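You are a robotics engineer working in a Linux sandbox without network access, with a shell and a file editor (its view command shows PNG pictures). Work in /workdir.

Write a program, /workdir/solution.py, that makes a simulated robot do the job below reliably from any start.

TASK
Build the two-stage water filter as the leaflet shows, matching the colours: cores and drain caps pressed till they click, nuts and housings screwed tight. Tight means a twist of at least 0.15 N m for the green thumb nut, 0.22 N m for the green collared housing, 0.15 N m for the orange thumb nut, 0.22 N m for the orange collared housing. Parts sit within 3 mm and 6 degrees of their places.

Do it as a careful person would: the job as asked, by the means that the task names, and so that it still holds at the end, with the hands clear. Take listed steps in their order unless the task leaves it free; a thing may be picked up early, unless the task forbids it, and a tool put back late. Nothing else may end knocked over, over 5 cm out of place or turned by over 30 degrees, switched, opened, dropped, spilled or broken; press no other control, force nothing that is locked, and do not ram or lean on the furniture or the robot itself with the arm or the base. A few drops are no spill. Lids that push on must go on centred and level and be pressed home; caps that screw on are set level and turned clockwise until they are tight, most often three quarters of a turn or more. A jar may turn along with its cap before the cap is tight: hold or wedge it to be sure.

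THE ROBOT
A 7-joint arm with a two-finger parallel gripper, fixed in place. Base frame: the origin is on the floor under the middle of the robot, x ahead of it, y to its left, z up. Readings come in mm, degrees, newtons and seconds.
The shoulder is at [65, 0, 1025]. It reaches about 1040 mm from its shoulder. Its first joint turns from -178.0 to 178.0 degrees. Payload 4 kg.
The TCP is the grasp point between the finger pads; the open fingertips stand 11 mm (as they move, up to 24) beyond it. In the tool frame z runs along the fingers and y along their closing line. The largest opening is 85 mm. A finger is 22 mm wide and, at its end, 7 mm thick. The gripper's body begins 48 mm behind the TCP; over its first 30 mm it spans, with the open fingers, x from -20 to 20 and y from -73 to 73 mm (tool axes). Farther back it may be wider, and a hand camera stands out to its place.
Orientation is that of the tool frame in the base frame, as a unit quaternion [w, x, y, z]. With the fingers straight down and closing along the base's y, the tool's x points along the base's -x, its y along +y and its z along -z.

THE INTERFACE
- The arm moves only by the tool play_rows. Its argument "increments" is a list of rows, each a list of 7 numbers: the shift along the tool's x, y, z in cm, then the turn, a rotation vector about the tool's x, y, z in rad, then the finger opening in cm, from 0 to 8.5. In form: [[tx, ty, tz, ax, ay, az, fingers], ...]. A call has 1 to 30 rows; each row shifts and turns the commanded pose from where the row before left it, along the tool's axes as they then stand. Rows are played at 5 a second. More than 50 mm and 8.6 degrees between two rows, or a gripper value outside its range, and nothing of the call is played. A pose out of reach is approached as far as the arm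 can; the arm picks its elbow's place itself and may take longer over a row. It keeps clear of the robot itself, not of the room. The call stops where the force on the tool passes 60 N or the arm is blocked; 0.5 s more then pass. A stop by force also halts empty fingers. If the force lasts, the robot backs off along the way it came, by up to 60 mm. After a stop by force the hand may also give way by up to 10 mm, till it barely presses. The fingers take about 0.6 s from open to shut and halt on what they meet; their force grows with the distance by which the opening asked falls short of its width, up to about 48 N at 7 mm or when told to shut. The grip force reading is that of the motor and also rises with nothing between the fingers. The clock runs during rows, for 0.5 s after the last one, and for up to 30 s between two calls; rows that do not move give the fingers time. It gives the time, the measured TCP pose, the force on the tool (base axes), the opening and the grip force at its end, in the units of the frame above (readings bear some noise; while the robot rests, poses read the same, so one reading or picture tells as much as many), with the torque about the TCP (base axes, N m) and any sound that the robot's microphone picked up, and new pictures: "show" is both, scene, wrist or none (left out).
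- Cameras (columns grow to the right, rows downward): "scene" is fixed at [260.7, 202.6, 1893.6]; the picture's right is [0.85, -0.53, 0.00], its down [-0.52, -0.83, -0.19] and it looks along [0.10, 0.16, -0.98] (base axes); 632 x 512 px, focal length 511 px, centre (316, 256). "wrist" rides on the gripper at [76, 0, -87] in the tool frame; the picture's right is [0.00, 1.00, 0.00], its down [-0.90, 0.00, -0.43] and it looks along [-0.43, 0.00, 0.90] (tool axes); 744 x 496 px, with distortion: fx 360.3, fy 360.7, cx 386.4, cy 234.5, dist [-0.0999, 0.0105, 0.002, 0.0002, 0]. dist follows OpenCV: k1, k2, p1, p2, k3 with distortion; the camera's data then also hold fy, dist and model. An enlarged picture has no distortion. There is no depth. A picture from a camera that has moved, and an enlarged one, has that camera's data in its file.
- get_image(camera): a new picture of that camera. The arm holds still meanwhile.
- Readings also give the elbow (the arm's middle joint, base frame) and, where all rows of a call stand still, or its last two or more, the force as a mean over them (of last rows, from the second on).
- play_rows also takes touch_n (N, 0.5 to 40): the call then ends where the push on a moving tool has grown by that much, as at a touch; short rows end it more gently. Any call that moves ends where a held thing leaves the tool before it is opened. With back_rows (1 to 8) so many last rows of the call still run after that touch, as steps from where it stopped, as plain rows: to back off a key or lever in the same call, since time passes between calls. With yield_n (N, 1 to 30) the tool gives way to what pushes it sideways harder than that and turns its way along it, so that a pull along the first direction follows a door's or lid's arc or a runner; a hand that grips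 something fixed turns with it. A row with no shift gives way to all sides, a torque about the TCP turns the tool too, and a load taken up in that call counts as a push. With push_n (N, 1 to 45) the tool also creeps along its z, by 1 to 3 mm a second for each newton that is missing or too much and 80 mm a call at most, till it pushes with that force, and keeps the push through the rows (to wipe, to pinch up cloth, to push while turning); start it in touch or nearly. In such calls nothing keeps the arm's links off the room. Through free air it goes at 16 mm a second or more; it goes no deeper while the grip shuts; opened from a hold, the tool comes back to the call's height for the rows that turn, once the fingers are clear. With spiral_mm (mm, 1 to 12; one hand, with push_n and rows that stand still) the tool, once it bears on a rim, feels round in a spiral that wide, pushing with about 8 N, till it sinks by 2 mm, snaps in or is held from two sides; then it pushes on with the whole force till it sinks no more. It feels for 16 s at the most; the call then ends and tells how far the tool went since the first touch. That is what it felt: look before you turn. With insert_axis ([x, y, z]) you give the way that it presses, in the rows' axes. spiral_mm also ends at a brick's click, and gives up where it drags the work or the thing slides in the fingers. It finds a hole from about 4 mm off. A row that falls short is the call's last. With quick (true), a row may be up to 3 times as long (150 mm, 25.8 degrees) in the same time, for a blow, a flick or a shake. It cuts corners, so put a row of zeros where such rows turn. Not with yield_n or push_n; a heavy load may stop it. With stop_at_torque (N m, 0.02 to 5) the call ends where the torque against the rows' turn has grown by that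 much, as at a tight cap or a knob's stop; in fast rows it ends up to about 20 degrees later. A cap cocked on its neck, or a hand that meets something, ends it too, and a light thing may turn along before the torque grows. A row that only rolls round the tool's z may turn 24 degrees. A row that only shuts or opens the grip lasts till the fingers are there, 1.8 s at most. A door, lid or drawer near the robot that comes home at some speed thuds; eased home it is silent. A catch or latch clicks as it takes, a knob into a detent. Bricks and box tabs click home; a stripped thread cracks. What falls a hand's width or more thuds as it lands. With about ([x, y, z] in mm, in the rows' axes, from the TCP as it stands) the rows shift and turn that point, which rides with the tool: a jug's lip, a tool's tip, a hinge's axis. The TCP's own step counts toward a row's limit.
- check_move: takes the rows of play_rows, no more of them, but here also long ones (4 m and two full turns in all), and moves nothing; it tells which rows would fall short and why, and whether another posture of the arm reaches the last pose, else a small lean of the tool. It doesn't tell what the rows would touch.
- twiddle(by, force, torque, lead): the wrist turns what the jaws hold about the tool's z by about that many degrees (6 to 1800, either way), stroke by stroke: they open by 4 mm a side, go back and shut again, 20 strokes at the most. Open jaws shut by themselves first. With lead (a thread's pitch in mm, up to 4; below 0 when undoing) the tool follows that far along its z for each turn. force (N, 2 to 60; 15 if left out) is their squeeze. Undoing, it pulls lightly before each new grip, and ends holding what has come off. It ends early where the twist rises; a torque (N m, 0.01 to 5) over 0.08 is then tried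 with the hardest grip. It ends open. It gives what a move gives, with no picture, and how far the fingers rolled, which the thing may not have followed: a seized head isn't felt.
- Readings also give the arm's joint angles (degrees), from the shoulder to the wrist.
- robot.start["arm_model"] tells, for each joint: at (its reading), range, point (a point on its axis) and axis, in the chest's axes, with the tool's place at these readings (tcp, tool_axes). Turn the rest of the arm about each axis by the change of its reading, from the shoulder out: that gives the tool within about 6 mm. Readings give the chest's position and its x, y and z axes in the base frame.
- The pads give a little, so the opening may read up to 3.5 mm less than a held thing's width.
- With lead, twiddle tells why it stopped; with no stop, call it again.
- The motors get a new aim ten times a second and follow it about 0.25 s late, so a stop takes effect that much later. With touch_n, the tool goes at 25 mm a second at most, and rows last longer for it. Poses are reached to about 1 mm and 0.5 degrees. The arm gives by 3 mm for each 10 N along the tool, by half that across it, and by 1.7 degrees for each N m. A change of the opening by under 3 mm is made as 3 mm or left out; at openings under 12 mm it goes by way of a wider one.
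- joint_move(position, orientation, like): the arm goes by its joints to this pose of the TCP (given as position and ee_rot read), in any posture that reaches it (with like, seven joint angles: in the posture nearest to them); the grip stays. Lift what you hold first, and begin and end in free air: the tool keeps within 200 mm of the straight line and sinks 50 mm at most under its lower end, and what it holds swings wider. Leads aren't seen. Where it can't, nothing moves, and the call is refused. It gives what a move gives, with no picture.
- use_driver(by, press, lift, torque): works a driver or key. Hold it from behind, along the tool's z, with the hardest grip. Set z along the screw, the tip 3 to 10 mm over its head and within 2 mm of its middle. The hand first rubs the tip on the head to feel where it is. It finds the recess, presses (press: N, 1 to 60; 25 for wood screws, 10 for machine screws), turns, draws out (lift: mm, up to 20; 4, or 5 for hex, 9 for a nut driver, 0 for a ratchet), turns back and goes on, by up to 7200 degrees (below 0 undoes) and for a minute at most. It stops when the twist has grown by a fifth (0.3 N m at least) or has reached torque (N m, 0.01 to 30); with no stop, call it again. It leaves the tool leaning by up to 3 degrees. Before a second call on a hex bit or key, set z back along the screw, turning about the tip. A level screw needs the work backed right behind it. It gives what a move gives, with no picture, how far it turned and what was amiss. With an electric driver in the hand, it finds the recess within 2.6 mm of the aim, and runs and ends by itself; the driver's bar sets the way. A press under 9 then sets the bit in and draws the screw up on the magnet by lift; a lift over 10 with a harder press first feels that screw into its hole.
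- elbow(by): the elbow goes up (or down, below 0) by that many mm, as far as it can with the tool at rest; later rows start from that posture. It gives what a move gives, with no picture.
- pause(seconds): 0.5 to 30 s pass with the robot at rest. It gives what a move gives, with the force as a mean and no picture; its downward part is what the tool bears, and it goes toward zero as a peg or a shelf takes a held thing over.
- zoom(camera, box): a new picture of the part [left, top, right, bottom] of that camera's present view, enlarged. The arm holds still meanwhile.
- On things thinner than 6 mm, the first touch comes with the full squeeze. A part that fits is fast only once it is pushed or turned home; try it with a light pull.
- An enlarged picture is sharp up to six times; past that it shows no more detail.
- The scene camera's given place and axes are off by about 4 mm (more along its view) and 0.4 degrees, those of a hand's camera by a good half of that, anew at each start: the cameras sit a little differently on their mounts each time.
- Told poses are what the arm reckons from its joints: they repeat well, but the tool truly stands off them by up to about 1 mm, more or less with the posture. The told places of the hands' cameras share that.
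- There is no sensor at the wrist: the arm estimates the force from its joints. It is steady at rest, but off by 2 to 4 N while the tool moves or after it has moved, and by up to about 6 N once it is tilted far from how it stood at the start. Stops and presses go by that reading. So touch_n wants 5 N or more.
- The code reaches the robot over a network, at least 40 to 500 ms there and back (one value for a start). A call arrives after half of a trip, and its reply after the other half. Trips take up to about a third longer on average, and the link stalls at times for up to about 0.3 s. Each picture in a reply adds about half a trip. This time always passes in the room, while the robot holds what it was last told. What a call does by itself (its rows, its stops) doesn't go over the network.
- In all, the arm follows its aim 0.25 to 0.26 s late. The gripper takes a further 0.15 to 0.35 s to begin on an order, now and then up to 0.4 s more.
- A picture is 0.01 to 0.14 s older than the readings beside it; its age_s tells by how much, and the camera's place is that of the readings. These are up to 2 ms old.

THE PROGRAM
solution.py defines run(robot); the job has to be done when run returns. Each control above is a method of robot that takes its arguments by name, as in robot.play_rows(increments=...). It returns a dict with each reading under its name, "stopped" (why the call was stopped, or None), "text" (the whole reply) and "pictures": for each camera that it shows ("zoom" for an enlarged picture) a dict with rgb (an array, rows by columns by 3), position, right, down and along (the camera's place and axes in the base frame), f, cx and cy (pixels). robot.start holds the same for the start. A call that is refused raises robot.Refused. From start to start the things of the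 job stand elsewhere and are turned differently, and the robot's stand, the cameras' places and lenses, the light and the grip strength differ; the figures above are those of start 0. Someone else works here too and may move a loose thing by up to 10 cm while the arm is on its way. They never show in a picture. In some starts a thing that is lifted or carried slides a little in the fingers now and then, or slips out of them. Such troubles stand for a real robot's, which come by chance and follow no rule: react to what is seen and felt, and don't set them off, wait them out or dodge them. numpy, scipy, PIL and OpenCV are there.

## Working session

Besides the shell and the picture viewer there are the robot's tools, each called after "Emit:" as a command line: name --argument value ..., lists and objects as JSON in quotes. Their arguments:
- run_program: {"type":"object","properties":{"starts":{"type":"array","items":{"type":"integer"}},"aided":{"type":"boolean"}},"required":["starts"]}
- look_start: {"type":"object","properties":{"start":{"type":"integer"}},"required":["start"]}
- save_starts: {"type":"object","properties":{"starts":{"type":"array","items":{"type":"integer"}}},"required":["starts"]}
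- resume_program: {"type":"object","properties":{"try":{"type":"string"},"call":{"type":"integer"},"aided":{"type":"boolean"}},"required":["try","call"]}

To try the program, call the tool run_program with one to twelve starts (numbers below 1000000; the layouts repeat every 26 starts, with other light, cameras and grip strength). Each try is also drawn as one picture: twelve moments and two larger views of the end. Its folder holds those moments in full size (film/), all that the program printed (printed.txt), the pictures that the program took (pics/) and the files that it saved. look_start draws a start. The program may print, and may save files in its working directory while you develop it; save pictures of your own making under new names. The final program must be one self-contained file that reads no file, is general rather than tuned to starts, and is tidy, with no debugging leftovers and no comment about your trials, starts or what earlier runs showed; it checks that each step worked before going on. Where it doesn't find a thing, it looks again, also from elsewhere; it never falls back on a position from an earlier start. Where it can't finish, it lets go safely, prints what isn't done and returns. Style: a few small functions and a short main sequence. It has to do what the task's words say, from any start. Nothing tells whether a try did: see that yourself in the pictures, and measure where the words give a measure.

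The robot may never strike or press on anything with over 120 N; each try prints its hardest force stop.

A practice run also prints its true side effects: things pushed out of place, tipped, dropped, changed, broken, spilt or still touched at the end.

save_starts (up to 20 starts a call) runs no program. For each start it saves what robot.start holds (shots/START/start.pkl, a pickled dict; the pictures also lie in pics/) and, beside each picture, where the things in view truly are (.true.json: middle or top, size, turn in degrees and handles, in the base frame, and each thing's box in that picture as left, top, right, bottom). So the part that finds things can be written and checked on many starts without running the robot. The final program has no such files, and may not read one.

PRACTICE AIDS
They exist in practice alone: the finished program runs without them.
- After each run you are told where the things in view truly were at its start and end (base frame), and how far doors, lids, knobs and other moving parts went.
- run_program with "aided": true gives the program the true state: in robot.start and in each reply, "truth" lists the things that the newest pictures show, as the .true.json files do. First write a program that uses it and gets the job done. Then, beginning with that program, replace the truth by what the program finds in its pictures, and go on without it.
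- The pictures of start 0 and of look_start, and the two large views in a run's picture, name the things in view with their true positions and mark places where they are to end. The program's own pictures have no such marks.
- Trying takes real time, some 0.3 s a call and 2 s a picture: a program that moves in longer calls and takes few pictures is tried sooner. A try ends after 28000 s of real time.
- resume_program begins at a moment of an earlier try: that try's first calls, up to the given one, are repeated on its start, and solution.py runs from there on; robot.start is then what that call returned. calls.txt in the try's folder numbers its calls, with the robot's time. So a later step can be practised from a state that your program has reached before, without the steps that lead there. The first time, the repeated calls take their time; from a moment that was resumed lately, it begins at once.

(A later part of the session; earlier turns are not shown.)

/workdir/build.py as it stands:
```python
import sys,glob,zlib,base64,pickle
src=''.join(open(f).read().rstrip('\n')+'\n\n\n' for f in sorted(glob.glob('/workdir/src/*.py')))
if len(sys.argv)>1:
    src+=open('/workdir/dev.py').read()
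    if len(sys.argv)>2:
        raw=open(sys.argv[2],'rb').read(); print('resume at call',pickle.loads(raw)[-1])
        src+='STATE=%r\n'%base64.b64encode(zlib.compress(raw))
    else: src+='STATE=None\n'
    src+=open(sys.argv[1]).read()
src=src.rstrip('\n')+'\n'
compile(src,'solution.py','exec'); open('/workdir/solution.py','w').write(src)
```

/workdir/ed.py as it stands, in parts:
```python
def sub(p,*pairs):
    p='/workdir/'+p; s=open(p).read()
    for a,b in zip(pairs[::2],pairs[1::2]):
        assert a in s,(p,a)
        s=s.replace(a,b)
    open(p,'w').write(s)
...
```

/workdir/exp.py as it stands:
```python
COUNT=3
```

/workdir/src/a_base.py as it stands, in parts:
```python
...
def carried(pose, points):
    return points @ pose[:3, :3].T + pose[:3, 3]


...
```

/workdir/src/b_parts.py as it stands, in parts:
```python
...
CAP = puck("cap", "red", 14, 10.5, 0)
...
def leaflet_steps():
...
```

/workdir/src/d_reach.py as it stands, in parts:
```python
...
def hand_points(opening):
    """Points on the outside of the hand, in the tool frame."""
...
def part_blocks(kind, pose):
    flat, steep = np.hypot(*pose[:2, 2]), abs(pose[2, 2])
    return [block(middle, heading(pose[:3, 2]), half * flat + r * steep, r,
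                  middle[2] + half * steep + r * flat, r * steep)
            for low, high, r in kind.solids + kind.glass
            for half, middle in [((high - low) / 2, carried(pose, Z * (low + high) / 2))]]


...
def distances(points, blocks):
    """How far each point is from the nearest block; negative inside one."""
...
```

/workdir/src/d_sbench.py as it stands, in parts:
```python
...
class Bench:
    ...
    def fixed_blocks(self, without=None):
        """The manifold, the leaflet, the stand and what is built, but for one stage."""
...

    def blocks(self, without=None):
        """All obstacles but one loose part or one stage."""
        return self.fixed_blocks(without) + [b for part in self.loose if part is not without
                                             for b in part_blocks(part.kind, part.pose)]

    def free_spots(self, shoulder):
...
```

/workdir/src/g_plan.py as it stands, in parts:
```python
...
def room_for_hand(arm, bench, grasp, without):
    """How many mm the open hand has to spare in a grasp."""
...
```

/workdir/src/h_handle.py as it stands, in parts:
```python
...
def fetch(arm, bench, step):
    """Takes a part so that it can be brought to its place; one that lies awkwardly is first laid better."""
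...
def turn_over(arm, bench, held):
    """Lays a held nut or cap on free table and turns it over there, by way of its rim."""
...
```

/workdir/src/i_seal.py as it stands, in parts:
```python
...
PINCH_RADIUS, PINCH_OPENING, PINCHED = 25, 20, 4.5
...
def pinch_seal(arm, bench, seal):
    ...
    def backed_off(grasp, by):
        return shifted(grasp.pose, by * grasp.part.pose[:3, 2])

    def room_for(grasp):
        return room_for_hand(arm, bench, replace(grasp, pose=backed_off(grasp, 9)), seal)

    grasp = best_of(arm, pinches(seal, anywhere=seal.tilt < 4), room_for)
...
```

```bash
cd /workdir && W=170 ./L 054 "## step 1" "## step 3" | head -150
```

```text
## step 1 the black seal of the orange stage
 > approach black seal
 136 p19 t 281.8 [491.9, 490.5, 843.5] gap 85.1 0.1 
 fit 1 black seal [494.7 490.9 750.1] tilt 20.6 moved [ 1.7 0.5 -0.3] 0.0deg share 0.92
 < approach merit 5.6 ylr [10. 0. -0.] held [-0.5 -0. 17.9] cpu 3.2
 > pinch_seal
 139 p19 t 291.1 [515.4, 503.4, 815.3] gap 19.6 0.0 
 140 p2 t 292.1 [515.7, 503.7, 797.8] gap 19.6 0.0 
 141 p2 t 293.1 [514.8, 504.0, 796.4] gap 19.6 0.1 
 142 p8 {'touch_n': 6} t 295.2 [514.8, 504.1, 783.4] gap 19.6 0.1 
 143 p2 t 297.2 [515.0, 503.6, 783.1] gap 3.9 0.0 
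 ! pinch_seal the fingers missed the seal's wall
 > free_hand
 144 p2 t 298.2 [515.0, 503.6, 783.1] gap 3.9 0.0 
 145 p2 t 300.1 [515.0, 503.5, 783.4] gap 14.0 0.1 
 146 p4 t 301.5 [514.4, 502.9, 853.4] gap 14.0 0.0 
 147 p9 t 303.1 [514.0, 502.0, 920.6] gap 14.0 0.1 
 148 join 0 t 307.0 [462.2, 445.2, 920.4] gap 14.0 0.0 
 > take_stock
 149 p17 t 312.1 [452.5, 376.1, 846.0] gap 85.1 0.0 
 loc 2 black seal [453.3 374.6 792.8] tilt 7.5 of 1 share 0.53
 loc 3 black seal [453.2 374.6 792.8] tilt 7.3 of 3 share 0.53
 loc 4 black seal [453. 371.9 786.4] tilt 14.5 of 9 share 0.56
 stage None
 > approach black seal
 151 p22 t 318.2 [494.3, 490.9, 844.2] gap 85.1 0.0 
 fit 5 black seal [489.3 487.7 750.3] tilt 20.6 moved [-5.4 -3.2 0.2] 0.0deg share 0.47
 > locate_stray
 loc 6 black seal [484.7 488.2 749.8] tilt 18.7 of 208 share 0.86
 < approach merit 5.5 ylr [ 0. 0. -0.] held [-0.5 -0. 17.9] cpu 22.3
 > pinch_seal
 155 p16 t 345.5 [509.2, 488.0, 813.7] gap 19.6 0.0 
 156 p2 t 346.5 [508.7, 487.8, 796.2] gap 19.6 0.0 
 157 p2 t 347.5 [508.6, 487.9, 794.5] gap 19.6 0.0 
 158 p2 t 348.5 [508.6, 487.9, 794.7] gap 19.6 0.0 
 159 p2 t 349.5 [507.9, 488.4, 793.9] gap 20.0 0.0 
 160 p8 {'touch_n': 6} t 352.2 [508.1, 488.8, 783.5] gap 20.0 0.0 row 8: TOUCH 
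 161 p2 t 353.6 [507.8, 487.9, 783.8] gap 3.7 0.1 
 ! pinch_seal the fingers missed the seal's wall
 > free_hand
 162 p2 t 354.6 [507.8, 487.9, 783.8] gap 3.7 0.0 
 163 p2 t 356.0 [507.8, 487.9, 783.7] gap 13.6 0.0 
 164 p4 t 357.4 [507.5, 488.0, 853.7] gap 13.6 0.0 
 165 p9 t 359.8 [506.8, 488.7, 1030.1] gap 13.6 0.1 
 166 join 0 t 362.3 [464.8, 442.4, 1030.4] gap 13.6 0.0 
 > take_stock
 167 p13 t 366.3 [452.3, 377.1, 846.0] gap 85.1 0.1 
 loc 7 black seal [453.7 374.6 791.1] tilt 7.1 of 1 share 0.51
 loc 8 black seal [453.6 374.7 790.9] tilt 7.7 of 3 share 0.48
 loc 9 black seal [454.2 371.8 783.6] tilt 10.9 of 9 share 0.58
 stage None
 > approach black seal
 169 p12 t 370.4 [484.0, 488.9, 842.5] gap 85.1 0.0 
 fit 10 black seal [481.6 489.4 757.9] tilt 0.0 moved [0.1 1.2 0.1] 0.0deg share 0.65
 > locate_stray
 loc 11 black seal [484.3 488.5 750.4] tilt 13.3 of 208 share 1.00
 < approach merit 5.1 ylr [180. 0. -0.] held [ 0.3 -0. 17.9] cpu 20.6
 > pinch_seal
 173 p17 t 396.0 [509.0, 489.8, 810.2] gap 20.5 0.1 
 174 p2 t 397.0 [508.8, 489.5, 792.2] gap 20.5 0.0 
 175 p8 {'touch_n': 6} t 399.4 [509.1, 490.4, 782.9] gap 20.5 0.0 row 8: TOUCH 
 176 p2 t 401.4 [508.9, 489.4, 783.8] gap 3.9 0.0 
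 ! pinch_seal the fingers missed the seal's wall
 > free_hand
 177 p2 t 402.4 [508.9, 489.3, 783.8] gap 3.9 0.1 
 178 p2 t 403.6 [509.4, 489.2, 783.9] gap 14.0 0.3 
 179 p4 t 404.9 [508.9, 488.8, 854.0] gap 14.0 0.2 
 180 p9 t 407.4 [508.1, 488.5, 1030.2] gap 14.0 0.0 
 181 join 0 t 412.7 [465.5, 442.0, 1030.3] gap 14.0 0.1 
 > take_stock
 182 p12 t 416.5 [451.3, 376.1, 845.5] gap 85.1 0.0 
 loc 12 black seal [451. 376.5 791.3] tilt 13.7 of 1 share 0.44
 loc 13 black seal [450.1 377.4 791.8] tilt 8.5 of 3 share 0.38
 loc 14 black seal [447.4 378.3 787.9] tilt 7.7 of 9 share 0.43
 stage None
 > approach black seal
 184 p11 t 420.4 [482.7, 487.5, 843.5] gap 85.1 0.0 
 > search black seal
 186 p18 t 428.2 [366.2, 357.7, 1090.3] gap 85.1 0.0 
 188 p16 t 434.6 [488.5, 485.8, 850.5] gap 85.1 0.0 
 fit 15 black seal [491.6 488.9 757.8] tilt 0.0 moved [ 1.9 2.4 -0.1] 0.0deg share 0.58
 > locate_stray
 loc 16 black seal [492.8 488.1 748.7] tilt 16.7 of 208 share 0.90
 < approach merit 4.7 ylr [20. 0. -0.] held [-0.4 -0. 17.9] cpu 28.5
 > pinch_seal
 192 p13 t 461.2 [513.4, 498.1, 811.2] gap 20.5 0.1 
 193 p2 t 462.2 [513.8, 498.7, 793.3] gap 20.5 0.1 
 194 p2 t 463.2 [514.4, 498.2, 793.9] gap 20.5 0.0 
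 195 p2 t 464.2 [514.7, 499.5, 793.5] gap 20.5 0.1 
 196 p2 t 465.2 [514.3, 498.9, 794.4] gap 20.5 0.1 
 197 p8 {'touch_n': 6} t 467.4 [514.6, 500.1, 781.3] gap 20.5 0.4 
 198 p2 t 468.9 [514.3, 500.2, 781.6] gap 5.5 50.0 
 199 p6 {'touch_n': 20} t 470.7 [514.0, 499.1, 803.7] gap 4.8 48.4 
 < pinch_seal merit 0.6 ylr [105. -11.3 -0.3] held [ -1. -25.1 26.3] cpu 0.1
 > drop_seal
 200 p9 t 473.2 [474.3, 388.1, 884.6] gap 4.8 48.6 
 loc 17 black seal [452. 382.1 844.6] tilt 13.7 of 6 share 0.61
 > set_down
 202 p16 t 477.7 [194.6, 526.8, 823.5] gap 4.8 48.6 
 203 p21 {'touch_n': 6} t 482.6 [193.4, 528.3, 770.7] gap 4.4 47.7 row 21: TOUCH 
 204 p2 t 484.0 [193.5, 528.2, 770.6] gap 20.0 0.2 
 205 p4 t 485.4 [194.3, 527.5, 840.8] gap 20.0 0.1 
 > approach black seal
 206 p8 t 488.4 [194.7, 502.6, 832.8] gap 85.1 0.1 
 fit 18 black seal [179.3 506.4 740. ] tilt 0.0 moved [ 0.3 -0.3 0.1] 0.0deg share 1.00
 < approach merit 5.5 ylr [150. 0. -0.] held [-0. 0. 20.7] cpu 1.0
 > pinch_seal
 209 p7 t 492.7 [166.8, 485.2, 793.7] gap 20.5 0.1 
 210 p2 t 493.7 [166.7, 484.6, 775.9] gap 20.5 0.0 
 211 p8 {'touch_n': 6} t 496.2 [166.9, 484.9, 764.1] gap 20.5 0.0 row 8: TOUCH 
 212 p2 t 497.8 [167.0, 484.9, 764.2] gap 7.6 42.7 
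 213 p6 {'touch_n': 20} t 499.6 [166.9, 485.3, 789.1] gap 7.6 43.0 
 < pinch_seal merit 4.2 ylr [150.1 0. -0. ] held [ 0.1 24.8 24.2] cpu 0.1
 > drop_seal
 214 p16 t 503.4 [439.3, 355.6, 884.5] gap 7.6 42.3 
 loc 19 black seal [453.1 378. 860.7] tilt 1.7 of 6 share 0.98
 216 p4 t 505.3 [440.2, 357.5, 832.4] gap 7.6 42.1 
 217 p2 t 506.3 [440.6, 357.4, 833.1] gap 7.6 42.6 
 218 p2 t 507.3 [440.2, 356.3, 833.1] gap 7.6 42.7 
 219 p2 t 508.3 [440.5, 357.6, 833.0] gap 7.6 42.5 
 220 p6 {'touch_n': 6} t 510.4 [440.6, 357.9, 825.0] gap 7.6 42.5 row 6: TOUCH 
 221 p2 t 511.4 [440.0, 356.4, 826.1] gap 7.6 42.8 
 222 p2 t 512.8 [440.0, 356.4, 826.1] gap 16.3 0.1 
 223 p4 t 514.2 [439.9, 356.8, 825.9] gap 16.3 0.1 
 224 p4 t 515.6 [439.7, 356.0, 895.9] gap 16.3 0.0 
 225 p2 t 517.0 [439.7, 356.0, 895.8] gap 4.8 0.0 
 loc 20 black seal [451.8 376.4 793.2] tilt 7.1 of 1 share 1.00
 stage [-0. -0.1 9.4] tilt 7.1 1.00
 227 p8 t 520.3 [452.0, 376.1, 856.0] gap 85.1 0.0 
 loc 21 black seal [451.4 376.5 794.3] tilt 7.8 of 1 share 1.00
 stage [-0.4 -0. 10.5] tilt 7.8 1.00
 229 p27 t 527.0 [451.7, 376.4, 831.5] gap 49.2 0.0 
 230 p2 t 528.2 [451.7, 376.4, 831.6] gap 36.3 0.0 
 231 p3 {'touch_n': 7} t 529.4 [451.6, 376.1, 824.7] gap 36.3 0.1 
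 232 p13 {'push_n': 12} t 532.6 [451.3, 375.5, 822.8] gap 36.8 2.0 
 233 p2 t 533.6 [450.5, 373.7, 836.8] gap 36.3 0.1 
 234 p2 t 535.1 [452.1, 376.1, 836.3] gap 49.2 0.1 
 235 p2 t 536.1 [452.7, 376.3, 837.3] gap 49.2 0.1 
 236 p2 t 537.1 [451.6, 376.5, 836.6] gap 49.2 0.0 
 237 p10 {'touch_n': 7} t 539.5 [451.5, 376.8, 819.7] gap 49.2 0.1 row 9: TOUCH 
 238 p9 {'push_n': 20} t 541.9 [452.0, 377.8, 808.4] gap 50.4 5.4 
 239 p2 t 544.1 [452.1, 377.5, 809.2] gap 75.2 0.0 
 240 p4 t 545.5 [451.7, 376.2, 868.1] gap 75.2 0.0 
 loc 22 black seal [451.1 376.4 783.9] tilt 0.2 of 1 share 0.97
 loc 23 black seal [451.2 376.3 784.3] tilt 0.6 of 3 share 0.97
 loc 24 black seal [450.9 376.4 783. ] tilt 2.5 of 9 share 0.99
 stage [-0.9 -0.1 -0.9] tilt 2.5 0.99
== saved 02 call 241 t 545.5
## step 2 the green core of the green stage
 > approach green core
```

```bash
cd /workdir && cat src/d_reach.py
```

```text
# ---------------------------------------------------------------- reach and room

UPPER_ARM, FOREARM, WRIST = 420.8, 314.3, 309.5


def wrist_of(pose):
    return pose[:3, 3] - WRIST * pose[:3, 2]


def joints_for(shoulder, pose):
    """The joint angles for a tool pose, with the elbow up."""
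    wrist = wrist_of(pose) - shoulder
    bend = np.arccos(np.clip((wrist @ wrist - UPPER_ARM ** 2 - FOREARM ** 2) / (2 * UPPER_ARM * FOREARM), -1, 1))
    pitch = angle_between(wrist, Z) - np.degrees(np.arctan2(FOREARM * np.sin(bend), UPPER_ARM + FOREARM * np.cos(bend)))
    hand = (turn(Z, heading(wrist)) @ turn(Y, pitch + np.degrees(bend))).T @ pose[:3, :3] @ turn(Z, 180)
    return np.array([heading(wrist), pitch, 0, np.degrees(bend), -heading(hand[:, 2]),
                     angle_between(hand[:, 2], Z), heading(hand[2] * [-1, -1, 1])])


def in_reach(shoulder, pose, slack=0):
    """Whether the arm takes this pose well away from its limits and from a straight wrist."""
    _, _, _, bend, twist, nod, roll = joints_for(shoulder, pose)
    return 24 - slack < bend < 132 + slack and abs(twist) < 125 + slack and 18 - slack < nod < 106 + slack \
        and abs(roll) < 158 + slack


def box_points(x, y, z, spacing):
    grids = [np.linspace(low, high, int(np.ceil((high - low) / spacing)) + 1) for low, high in (x, y, z)]
    points = np.stack(np.meshgrid(*grids), axis=-1).reshape(-1, 3)
    return points[np.isin(points[:, 0], x) | np.isin(points[:, 1], y) | np.isin(points[:, 2], z)]


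@functools.lru_cache(64)
def hand_points(opening):
    """Points on the outside of the hand, in the tool frame."""
    tip, half = finger_reach(opening), opening / 2
    finger = np.concatenate([box_points((-wide, wide), (half, half + thick), (tip - back, tip - back), 8)
                             for back, wide, thick in ((0, 11, 7.5), (10, 11, 13), (22, 12, 16), (36, 14, 22),
                                                       (50, 20, 36))])
    return np.concatenate([
        finger, finger * [1, -1, 1], box_points((-20, 20), (-73, 73), (-80, -48), 21),
        box_points((66, 98), (-15, 15), (-118, -84), 17), box_points((38, 80), (-45, 45), (-180, -125), 30),
        box_points((-57, -30), (-25, 25), (-120, -75), 27),
        *(circle(14) * (38 if back < 130 else 47) - back * Z for back in range(75, 360, 28))])


def block(middle, along, half_length, half_width, top, rounding=0.0):
    """An obstacle that stands on the table: a box with rounded corners."""
    return [*middle[:2], along, half_length - rounding, half_width - rounding, rounding, top]


def part_blocks(kind, pose):
    flat, steep = np.hypot(*pose[:2, 2]), abs(pose[2, 2])
    return [block(middle, heading(pose[:3, 2]), half * flat + r * steep, r,
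                  middle[2] + half * steep + r * flat, r * steep)
            for low, high, r in kind.solids + kind.glass
            for half, middle in [((high - low) / 2, carried(pose, Z * (low + high) / 2))]]


def from_corner(u, v):
    """The signed distance from the region where both u and v are negative."""
    return np.hypot(np.maximum(u, 0), np.maximum(v, 0)) + np.minimum(np.maximum(u, v), 0)


def distances(points, blocks):
    """How far each point is from the nearest block; negative inside one."""
    x, y, along, half_length, half_width, rounding, top = np.array(blocks, float).T
    dx, dy = points[..., :1] - x, points[..., 1:2] - y
    cos, sin = np.cos(np.radians(along)), np.sin(np.radians(along))
    u, v = np.abs(dx * cos + dy * sin) - half_length, np.abs(dy * cos - dx * sin) - half_width
    return from_corner(from_corner(u, v) - rounding, points[..., 2:] - top).min(axis=-1)


def sweep(shoulder, start, goal, detour=False):
    """Poses from start to goal along which the wrist swings round the shoulder and never rolls past its stop.

    The detour leads higher up, at an easy reach and with the fingers pointing down.
    """
    def numbers(pose):
        wrist, (yaw, lean, roll) = wrist_of(pose) - shoulder, yaw_lean_roll(pose)
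        return np.array([heading(wrist), np.hypot(*wrist[:2]), pose[2, 3], wrap(yaw - heading(wrist)), lean, roll])

    def pose_at(azimuth, radius, z, yaw, lean, roll):
        axes = tool_axes(azimuth + yaw, lean, roll)
        return pose_of([*(shoulder + radius * turn(Z, azimuth)[:, 0] + WRIST * axes[:, 2])[:2], z], axes)

    def eased(azimuth, radius, z, yaw, *_):
        return np.array([azimuth, np.clip(radius, 400, 560), z + 80, yaw, 0, 0])

    first, last = numbers(start), numbers(goal)
    stops = [first, eased(*first), eased(*last), last] if detour else [first, last]
    poses = [start]
    for a, b in zip(stops, stops[1:]):
        count = int(np.linalg.norm((b - a) / [3.6, 42, 42, 7.5, 6, 6])) + 1
        poses += [pose_at(*(a + (b - a) * k / count)) for k in range(1, count + 1)]
    return poses[:-1] + [goal]
```

```bash
cd /workdir && python3 - <<'E'
from ed import *
sub('src/i_seal.py','''        return room_for_hand(arm, bench, replace(grasp, pose=backed_off(grasp, 9)), seal)
''','''        return min(room_for_hand(arm, bench, replace(grasp, pose=backed_off(grasp, 9)), seal),
                   distances(carried(grasp.pose, hand_points(PINCH_OPENING)), bench.loose_blocks(seal)).min())
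''')
sub('src/d_sbench.py','''    def blocks(self, without=None):
        """All obstacles but one loose part or one stage."""
        return self.fixed_blocks(without) + [b for part in self.loose if part is not without
                                             for b in part_blocks(part.kind, part.pose)]
''','''    def loose_blocks(self, without=None):
        return [b for part in self.loose if part is not without for b in part_blocks(part.kind, part.pose)]

    def blocks(self, without=None):
        """All obstacles but one loose part or one stage."""
        return self.fixed_blocks(without) + self.loose_blocks(without)
''')
E
echo "COUNT=1" > exp.py; python3 build.py exp.py runs/052_start110/state_01.pkl
```

```text
resume at call 135
```

Emit:
resume_program --try "052_start110" --call 135

```text
start 110: the program ran to its end; ended at 408 s after 68 calls; force stops 0; side effects: none; picture: runs/055_start110/film.png
truly, at the start (base frame, mm): housing seal middle [535.0, 228.0, 760.0], turned -46.0 degrees; white felt pad middle [374.0, 555.0, 745.0], turned -147.0 degrees; black carbon disc middle [85.0, 716.0, 745.0], turned -40.0 degrees; white felt pad middle [379.0, 281.0, 745.0], turned -114.0 degrees; black carbon disc middle [181.0, 776.0, 745.0], turned 179.0 degrees; white felt pad middle [348.0, 665.0, 745.0], turned 102.0 degrees; housing seal middle [599.0, 162.0, 760.0], turned -46.0 degrees; yellow strainer disc middle [96.0, 561.0, 744.0], turned -8.0 degrees; blue softener ring middle [449.0, 592.0, 746.0], turned -59.0 degrees; blue softener ring middle [305.0, 365.0, 746.0], turned -43.0 degrees; blue softener ring middle [289.0, 603.0, 746.0], turned -20.0 degrees; yellow strainer disc middle [218.0, 395.0, 744.0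], turned -29.0 degrees; green core tube middle [507.0, 502.0, 752.0], turned -46.0 degrees; green thumb nut middle [569.0, 371.0, 745.0], turned -117.0 degrees; green collared housing middle [747.0, 354.0, 768.0], turned 121.0 degrees; red drain cap middle [255.0, 347.0, 747.0], turned 161.0 degrees
truly, at the end (base frame, mm): housing seal middle [451.0, 376.0, 786.0], turned -117.0 degrees; white felt pad middle [374.0, 555.0, 745.0], turned -147.0 degrees; black carbon disc middle [85.0, 716.0, 745.0], turned -40.0 degrees; white felt pad middle [379.0, 281.0, 745.0], turned -114.0 degrees; black carbon disc middle [181.0, 776.0, 745.0], turned 179.0 degrees; white felt pad middle [348.0, 665.0, 745.0], turned 102.0 degrees; housing seal middle [377.0, 451.0, 786.0], turned -42.0 degrees; yellow strainer disc middle [96.0, 561.0, 744.0], turned -8.0 degrees; blue softener ring middle [449.0, 592.0, 746.0], turned -59.0 degrees; blue softener ring middle [305.0, 365.0, 746.0], turned -43.0 degrees; blue softener ring middle [289.0, 603.0, 746.0], turned -20.0 degrees; yellow strainer disc middle [218.0, 395.0, 744.0], turned -29.0 degrees; green core tube middle [508.0, 497.0, 752.0], turned -84.0 degrees; green thumb nut middle [569.0, 371.0, 745.0], turned -117.0 degrees; green collared housing middle [747.0, 354.0, 768.0], turned 121.0 degrees; red drain cap middle [255.0, 347.0, 747.0], turned 161.0 degrees
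Trouble with the black seal of the orange stage: the fingers missed the seal's wall.
```

```bash
cd /workdir && W=170 ./L 055 "## step 1" "## step 3" | head -60
```

```text
## step 1 the black seal of the orange stage
 > approach black seal
 136 p19 t 281.8 [491.8, 490.8, 843.5] gap 85.1 0.0 
 fit 1 black seal [494.8 491.1 749.9] tilt 20.6 moved [ 1.9 0.6 -0.5] 0.0deg share 0.92
 < approach merit 5.6 ylr [10. 0. -0.] held [-0.5 -0. 17.9] cpu 3.1
 > pinch_seal
 139 p16 t 291.0 [506.3, 513.8, 814.5] gap 19.6 0.1 
 140 p2 t 292.0 [506.4, 514.3, 796.7] gap 19.6 0.1 
 141 p2 t 293.0 [507.5, 513.4, 796.3] gap 19.6 0.2 
 142 p2 t 294.0 [506.5, 513.7, 796.5] gap 19.6 0.1 
 143 p8 {'touch_n': 6} t 296.2 [506.8, 514.4, 781.1] gap 19.6 0.1 
 144 p2 t 298.2 [507.0, 514.4, 781.6] gap 3.9 0.0 
 ! pinch_seal the fingers missed the seal's wall
 > free_hand
 145 p2 t 299.1 [507.0, 514.4, 781.6] gap 3.9 0.1 
 146 p2 t 300.6 [507.0, 514.4, 781.6] gap 14.0 0.1 
 147 p4 t 301.9 [506.2, 514.9, 852.2] gap 14.0 0.0 
 148 p9 t 303.6 [506.2, 513.4, 932.6] gap 14.0 0.1 
 149 join 0 t 309.5 [452.9, 452.7, 932.5] gap 14.0 0.0 
 > take_stock
 150 p17 t 314.5 [452.8, 376.4, 846.3] gap 85.1 0.2 
 loc 2 black seal [453.3 374.6 792.8] tilt 7.0 of 1 share 0.53
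 loc 3 black seal [453. 375.1 791.7] tilt 9.8 of 3 share 0.49
 loc 4 black seal [452.6 375.5 790.8] tilt 13.0 of 9 share 0.53
 stage None
 > approach black seal
 152 p22 t 320.7 [494.3, 490.9, 845.2] gap 85.1 0.1 
 fit 5 black seal [494. 492.2 750. ] tilt 20.6 moved [-0.8 1.2 0. ] 0.0deg share 0.84
 < approach merit 5.6 ylr [10. 0. -0.] held [-0.5 -0. 17.9] cpu 3.0
 > pinch_seal
 155 p19 t 330.3 [514.6, 504.7, 816.2] gap 19.6 0.1 
 156 p2 t 331.3 [514.8, 504.9, 798.0] gap 19.6 0.0 
 157 p2 t 332.3 [514.9, 504.8, 796.6] gap 20.0 0.0 
 158 p2 t 333.3 [514.7, 505.1, 796.6] gap 19.6 0.0 
 159 p8 {'touch_n': 6} t 335.5 [514.8, 505.1, 782.8] gap 19.6 0.0 
 160 p2 t 336.9 [514.2, 505.7, 784.7] gap 4.8 9.7 
 161 p6 {'touch_n': 20} t 338.7 [513.9, 505.2, 807.3] gap 4.8 9.3 
 < pinch_seal merit -1.6 ylr [110.2 -11.8 0.1] held [ -0.2 -25.1 26.7] cpu 1.5
 > drop_seal
 162 p9 t 341.2 [474.4, 390.4, 887.1] gap 4.8 8.8 
 loc 6 black seal [448.6 376.2 863.9] tilt 24.0 of 6 share 0.57
 > set_down
 164 p15 t 345.4 [195.9, 525.8, 826.1] gap 4.8 9.4 
 165 p21 {'touch_n': 6} t 350.5 [195.5, 528.5, 767.3] gap 4.8 9.0 row 21: TOUCH 
 166 p2 t 351.7 [196.6, 527.6, 767.0] gap 20.0 0.2 
 167 p4 t 353.1 [197.7, 527.5, 837.3] gap 20.0 0.1 
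 > approach black seal
 168 p9 t 356.2 [194.4, 501.3, 832.8] gap 85.1 0.1 
 fit 7 black seal [185.2 505. 740.1] tilt 0.0 moved [ 0.3 -0.3 0.3] 0.0deg share 1.00
 < approach merit 5.5 ylr [150. 0. -0.] held [-0. 0. 20.6] cpu 1.1
 > pinch_seal
 171 p7 t 360.3 [172.5, 483.0, 793.8] gap 20.5 0.0 
 172 p2 t 361.3 [172.6, 483.1, 775.9] gap 20.5 0.0 
 173 p2 t 362.3 [172.5, 483.1, 776.1] gap 20.5 0.0 
 174 p8 {'touch_n': 6} t 364.8 [172.4, 483.2, 764.2] gap 20.5 0.5 row 8: TOUCH 
 175 p2 t 366.4 [172.4, 483.4, 764.6] gap 7.6 43.0 
 176 p6 {'touch_n': 20} t 368.2 [173.3, 483.4, 789.1] gap 7.6 43.6 
 < pinch_seal merit 4.2 ylr [149.8 -0.3 0.1] held [-0.1 25.1 24.4] cpu 0.1
 > drop_seal
 177 p16 t 372.0 [440.0, 355.8, 883.7] gap 7.6 42.5 
```

```bash
cd /workdir && cat > exp.py <<'E'
COUNT=2
_ds=do_step
def do_step(arm,bench,step):
    if leaflet_steps().index(step)==18:
        turn_over(arm,bench,fetch(arm,bench,step))
        part=bench.loose[-1]
        bench.loose=[p for p in bench.loose if p is not part]
        keep=[p for p in bench.loose if p.kind is CAP]
        bench.loose.append(part)
    _ds(arm,bench,step)
E
python3 build.py exp.py runs/052_start111/state_18.pkl
```

```text
resume at call 516
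```

Emit:
resume_program --try "052_start111" --call 516

```text
start 111: the program ran to its end; ended at 1985 s after 141 calls; force stops 0; side effects: none; picture: runs/056_start111/film.png
truly, at the start (base frame, mm): housing seal middle [471.0, 253.0, 760.0], turned -41.0 degrees; white felt pad middle [16.0, 734.0, 745.0], turned 47.0 degrees; black carbon disc middle [48.0, 613.0, 745.0], turned -4.0 degrees; white felt pad middle [119.0, 583.0, 745.0], turned -11.0 degrees; black carbon disc middle [204.0, 801.0, 745.0], turned -98.0 degrees; white felt pad middle [277.0, 509.0, 745.0], turned 101.0 degrees; housing seal middle [540.0, 193.0, 760.0], turned -41.0 degrees; yellow strainer disc middle [240.0, 587.0, 744.0], turned 147.0 degrees; blue softener ring middle [361.0, 235.0, 746.0], turned -117.0 degrees; blue softener ring middle [187.0, 336.0, 746.0], turned -120.0 degrees; blue softener ring middle [344.0, 742.0, 746.0], turned 5.0 degrees; yellow strainer disc middle [173.0, 646.0, 744.0], turned 159.0 degrees; green core tube middle [742.0, 252.0, 753.0], turned 42.0 degrees; green thumb nut middle [256.0, 295.0, 745.0], turned 179.0 degrees; green collared housing middle [638.0, 141.0, 768.0], turned 141.0 degrees; red drain cap middle [151.0, 524.0, 747.0], turned -15.0 degrees
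truly, at the end (base frame, mm): housing seal middle [341.0, 416.0, 786.0], turned -43.0 degrees; white felt pad middle [341.0, 416.0, 848.0], turned 49.0 degrees; black carbon disc middle [341.0, 417.0, 818.0], turned -4.0 degrees; white felt pad middle [341.0, 416.0, 808.0], turned -13.0 degrees; black carbon disc middle [341.0, 416.0, 838.0], turned -98.0 degrees; white felt pad middle [341.0, 416.0, 828.0], turned 100.0 degrees; housing seal middle [415.0, 341.0, 786.0], turned 93.0 degrees; yellow strainer disc middle [417.0, 341.0, 849.0], turned 147.0 degrees; blue softener ring middle [416.0, 341.0, 828.0], turned -117.0 degrees; blue softener ring middle [415.0, 341.0, 817.0], turned -119.0 degrees; blue softener ring middle [416.0, 342.0, 839.0], turned 6.0 degrees; yellow strainer disc middle [415.0, 342.0, 807.0], turned 158.0 degrees; green thumb nut middle [341.0, 416.0, 858.0], turned 34.0 degrees; green collared housing middle [341.0, 416.0, 837.0], turned -15.0 degrees; red drain cap middle [416.0, 341.0, 884.0], turned 89.0 degrees; orange thumb nut middle [416.0, 341.0, 858.0], turned -95.0 degrees
Trouble with the red cap of the orange stage: the red cap does not go into its place.
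```

```bash
cd /workdir; W=170 ./L 056 "turn_over" | grep -v " p[0-9]* t " | head -120
```

```text
 > turn_over
 > set_down
 527 p8 {'touch_n': 6} t 1659.4 [114.3, 509.7, 768.0] gap 21.3 41.1 row 8: TOUCH 
 > approach red cap
 fit 2 red cap [116.5 508.1 739.9] tilt 0.0 moved [-0.1 -0. 0.1] 0.0deg share 1.00
 < approach merit 5.5 ylr [170. -0. -0.] held [-0. 0. 28.2] cpu 1.2
 > take
 536 p10 {'touch_n': 8} t 1680.8 [100.5, 508.0, 766.1] gap 35.1 0.0 
 538 p6 {'touch_n': 20} t 1684.3 [100.8, 507.8, 790.5] gap 21.6 40.8 
 < take merit 0.0 ylr [ 0.2 44.8 -0.2] held [-7. -0. 29.8] cpu 0.0
 > set_down
 540 p8 {'touch_n': 6} t 1693.1 [134.8, 508.4, 766.3] gap 21.6 40.9 row 8: TOUCH 
 > take
 545 p10 {'touch_n': 8} t 1706.1 [97.5, 508.4, 765.5] gap 35.7 0.0 
 547 p6 {'touch_n': 20} t 1709.8 [97.2, 507.9, 789.9] gap 21.9 41.6 
 < take merit 0.0 ylr [ 0.1 44.8 0.1] held [-2. 0.3 18.9] cpu 0.0
 > set_down
 549 p8 {'touch_n': 6} t 1718.6 [131.5, 507.6, 766.6] gap 21.9 40.2 row 8: TOUCH 
== saved 18 call 551 t 1721.6
## step 18 the red cap of the green stage
 > approach red cap
 fit 3 red cap [241.3 459. 739.9] tilt 0.0 moved [ 0.1 -0.1 0. ] 0.0deg share 1.00
 < approach merit 5.8 ylr [30. 0. -0.] held [ 0. 0. 28.2] cpu 1.3
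 > take
 557 p10 {'touch_n': 8} t 1732.7 [241.6, 459.1, 768.3] gap 32.1 0.1 
 559 p6 {'touch_n': 20} t 1736.4 [240.9, 458.6, 793.7] gap 21.9 40.2 
 < take merit 5.8 ylr [30. 0.3 0.1] held [-0.3 -0.1 28.3] cpu 0.0
 > deliver
 > in_hand
 fit 4 red cap [340.6 413.1 906.7] tilt 0.5 moved [ 0.3 -1.3 -0. ] 0.4deg share 1.00
 fit 5 red cap [340.5 413.1 906.5] tilt 0.6 moved [ 0.2 -1.3 -0.2] 0.4deg share 1.00
 fit 6 red cap [340.5 413.1 906.4] tilt 0.7 moved [ 0.1 -1.4 -0.3] 0.4deg share 1.00
 < in_hand merit 5.8 ylr [30. 0.5 -0.3] held [-0.8 1.1 28.3] cpu 0.1
 566 p4 {'touch_n': 7} t 1746.3 [340.2, 416.1, 906.6] gap 21.9 41.0 row 4: TOUCH 
 loc 7 red cap [341. 414.9 878.2] tilt 1.2 of 1 share 0.98
 loc 8 red cap [341. 414.8 878.1] tilt 0.7 of 2 share 0.99
 loc 9 red cap [341.1 415. 878.4] tilt 1.2 of 9 share 0.98
 stage [0.1 0.4 1.3] tilt 1.2 0.98
 573 p2 {'touch_n': 7} t 1757.4 [341.2, 415.0, 916.2] gap 5.1 1.3 
 574 p9 {'push_n': 20} t 1760.0 [341.0, 415.2, 916.0] gap 5.1 1.3 
 575 p9 {'push_n': 35} t 1763.0 [341.2, 415.7, 914.6] gap 0.0 23.7 snap
 loc 10 red cap [340.3 414.6 877. ] tilt 1.1 of 1 share 1.00
 stage [-0.6 0.1 0.2] tilt 1.1 1.00
 581 join 0 t 1774.6 [341.0, 415.0, 1029.5] gap 84.9 0.1 
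== saved 19 call 581 t 1774.6
## step 19 the red cap of the orange stage
 > approach red cap
 fit 11 red cap [118. 506.1 740.6] tilt 0.0 moved [0.1 0.2 0.7] 0.0deg share 1.00
 < approach merit 5.8 ylr [60. 0. -0.] held [ 0. 0. 28.2] cpu 1.2
 > take
 586 p10 {'touch_n': 8} t 1784.7 [117.2, 505.5, 768.6] gap 32.1 0.1 
 588 p6 {'touch_n': 20} t 1788.1 [117.2, 505.2, 794.1] gap 21.9 40.7 
 < take merit 5.8 ylr [60.3 0.1 0.1] held [ 1. 0.3 28. ] cpu 0.0
 > deliver
 > in_hand
 fit 12 red cap [417.4 339.8 904.7] tilt 1.7 moved [ 0.3 -0.8 0. ] 1.7deg share 0.99
 fit 13 red cap [417.4 339.8 904.8] tilt 1.9 moved [ 0.2 -0.8 0.1] 1.9deg share 0.99
 fit 14 red cap [417.4 339.7 904.6] tilt 1.9 moved [ 0.2 -0.9 -0.1] 1.9deg share 0.99
 < in_hand merit 5.8 ylr [60.8 0.1 0.1] held [ 0.4 0.9 28. ] cpu 0.1
 593 p4 {'touch_n': 7} t 1797.2 [415.2, 339.4, 914.9] gap 21.9 40.9 row 4: TOUCH 
 594 p9 {'push_n': 10, 'spiral_mm': 4} t 1814.5 [415.1, 340.8, 914.6] gap 21.9 41.0 
 
 595 p9 {'push_n': 10, 'spiral_mm': 4} t 1831.4 [415.3, 340.1, 914.4] gap 21.9 40.8 
 
 596 p9 {'push_n': 10, 'spiral_mm': 4} t 1848.3 [414.8, 340.1, 914.3] gap 21.9 40.9 
 
 > turn_over
 > set_down
 599 p8 {'touch_n': 6} t 1857.5 [160.2, 485.2, 769.0] gap 21.9 41.0 row 8: TOUCH 
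 > approach red cap
 fit 15 red cap [158.7 484.6 740.5] tilt 0.0 moved [-0. 0.1 0.7] 0.0deg share 1.00
 < approach merit 5.5 ylr [160. 0. -0.] held [ 0. 0. 28.2] cpu 1.1
 > take
 608 p10 {'touch_n': 8} t 1879.0 [143.4, 483.2, 765.6] gap 35.7 0.1 
 610 p6 {'touch_n': 20} t 1882.6 [142.6, 482.3, 790.3] gap 21.6 41.2 
 < take merit 0.0 ylr [10.2 45. 0.1] held [-6.7 1.3 28.5] cpu 0.0
 > set_down
 612 p8 {'touch_n': 6} t 1891.1 [178.0, 489.0, 766.3] gap 21.6 40.7 
 > take
 618 p10 {'touch_n': 8} t 1905.7 [140.2, 481.0, 765.4] gap 35.7 0.1 
 620 p6 {'touch_n': 20} t 1909.1 [139.6, 481.5, 790.5] gap 21.3 40.6 
 < take merit 0.0 ylr [10.2 45.4 -0. ] held [-2. -0.3 18.7] cpu 0.0
 > set_down
 622 p8 {'touch_n': 6} t 1917.5 [174.0, 487.3, 767.4] gap 21.3 40.9 
 > free_hand
 629 join 0 t 1933.9 [173.9, 488.0, 1030.4] gap 45.6 0.1 
 > take_stock
 loc 16 red cap [420.3 341.2 881.3] tilt 3.0 of 1 share 0.35
 loc 17 red cap [411.1 339. 872.2] tilt 1.4 of 2 share 0.45
 loc 18 red cap [410.3 339.7 874.7] tilt 1.6 of 9 share 0.58
 stage None
 > approach red cap
 fit 19 red cap [160.3 483. 740.1] tilt 0.0 moved [0.1 0.1 0.3] 0.0deg share 1.00
 < approach merit 5.7 ylr [120. 0. -0.] held [ 0. 0. 28.2] cpu 1.1
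 > take
 637 p10 {'touch_n': 8} t 1950.3 [160.7, 482.7, 768.4] gap 31.5 0.1 
 639 p6 {'touch_n': 20} t 1953.7 [161.0, 483.4, 794.6] gap 21.9 41.6 
 < take merit 5.7 ylr [119.8 -0.2 -0.1] held [ 0.4 -0.5 28.4] cpu 0.0
 > deliver
 > in_hand
 fit 20 red cap [416.5 340.2 906.8] tilt 0.2 moved [ 0.2 0.2 -0. ] 0.2deg share 0.98
 fit 21 red cap [416.7 339.9 906.3] tilt 0.2 moved [ 0.4 -0.1 -0.6] 0.2deg share 0.97
 fit 22 red cap [416.7 339.9 906.3] tilt 0.2 moved [ 0.4 -0.1 -0.6] 0.2deg share 0.97
 < in_hand merit 5.7 ylr [119.8 -0.2 -0.1] held [ 0.5 -0.2 28.4] cpu 0.1
 644 p4 {'touch_n': 7} t 1962.6 [416.8, 339.4, 906.8] gap 21.9 40.8 
 loc 23 red cap [415.9 340.4 879.3] tilt 0.2 of 1 share 1.00
 stage [-0.1 0.6 2.5] tilt 0.2 1.00
 651 p2 {'touch_n': 7} t 1973.6 [416.4, 340.1, 916.4] gap 2.4 0.1 row 2: TOUCH 
 652 p9 {'push_n': 20} t 1976.1 [417.1, 340.7, 915.9] gap 2.4 0.4 
 653 p9 {'push_n': 35} t 1978.6 [417.3, 340.6, 914.9] gap 4.5 1.8 snap
 loc 24 red cap [415.9 339.8 877.8] tilt 0.5 of 1 share 1.00
 stage [-0.1 0.1 0.9] tilt 0.5 1.00
```

View /workdir/runs/056_start111/film.png

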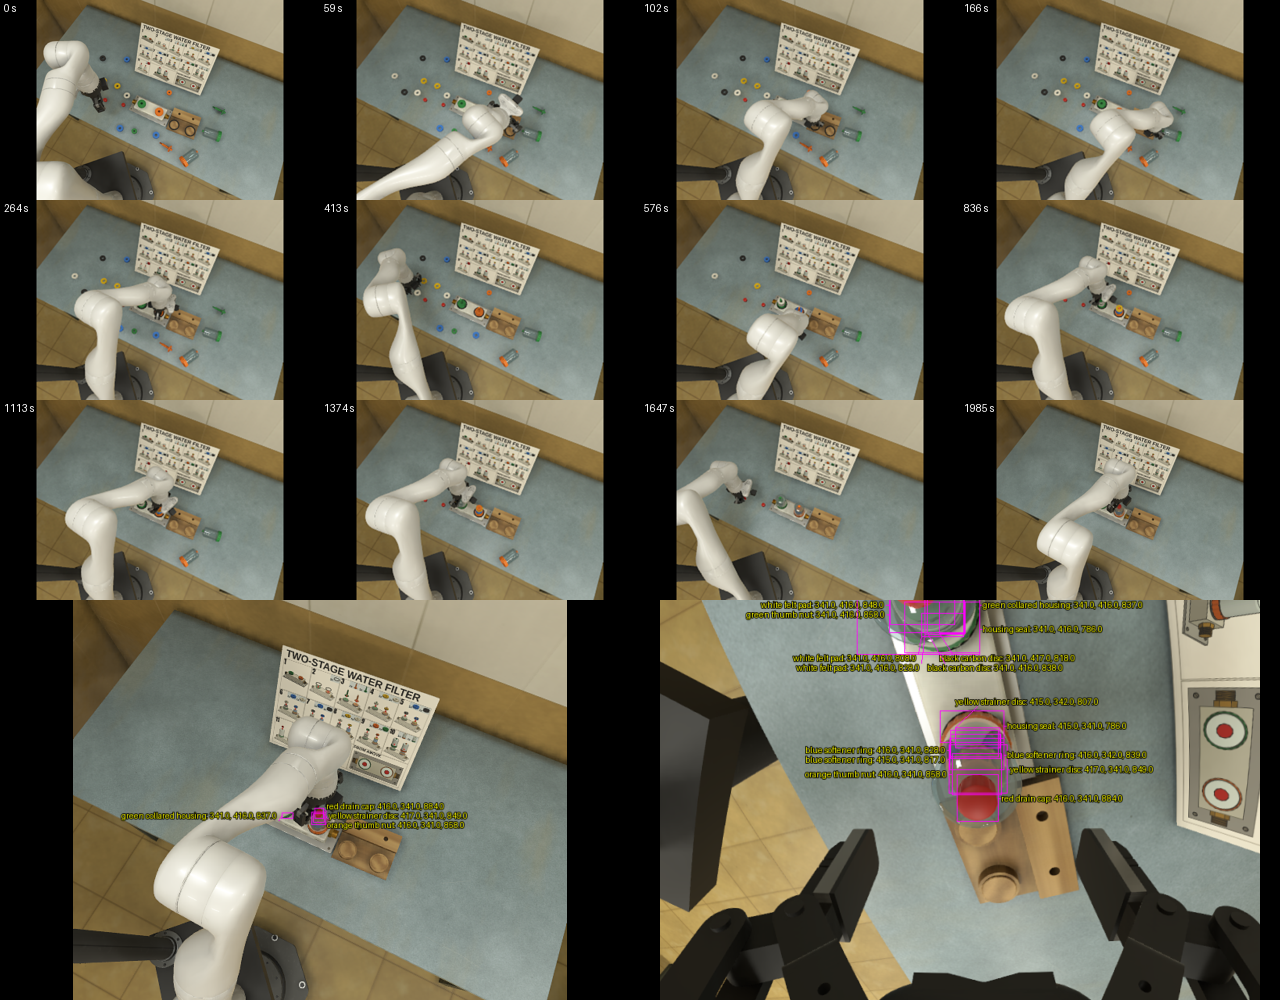

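```bash
cd /workdir && : > exp.py && python3 build.py exp.py && rm -rf /tmp/src_056 && cp -r src /tmp/src_056 && tail -5 solution.py
```

```text
        for step in leaflet_steps()[len(bench.built):len(bench.built)+globals().get('COUNT',99)]:
            if abs(arm.joints[2])>35: arm.unwind(bench.table)
            do_step(arm,bench,step)
    except Trouble as e: both('Stopped',e)
STATE=None
```

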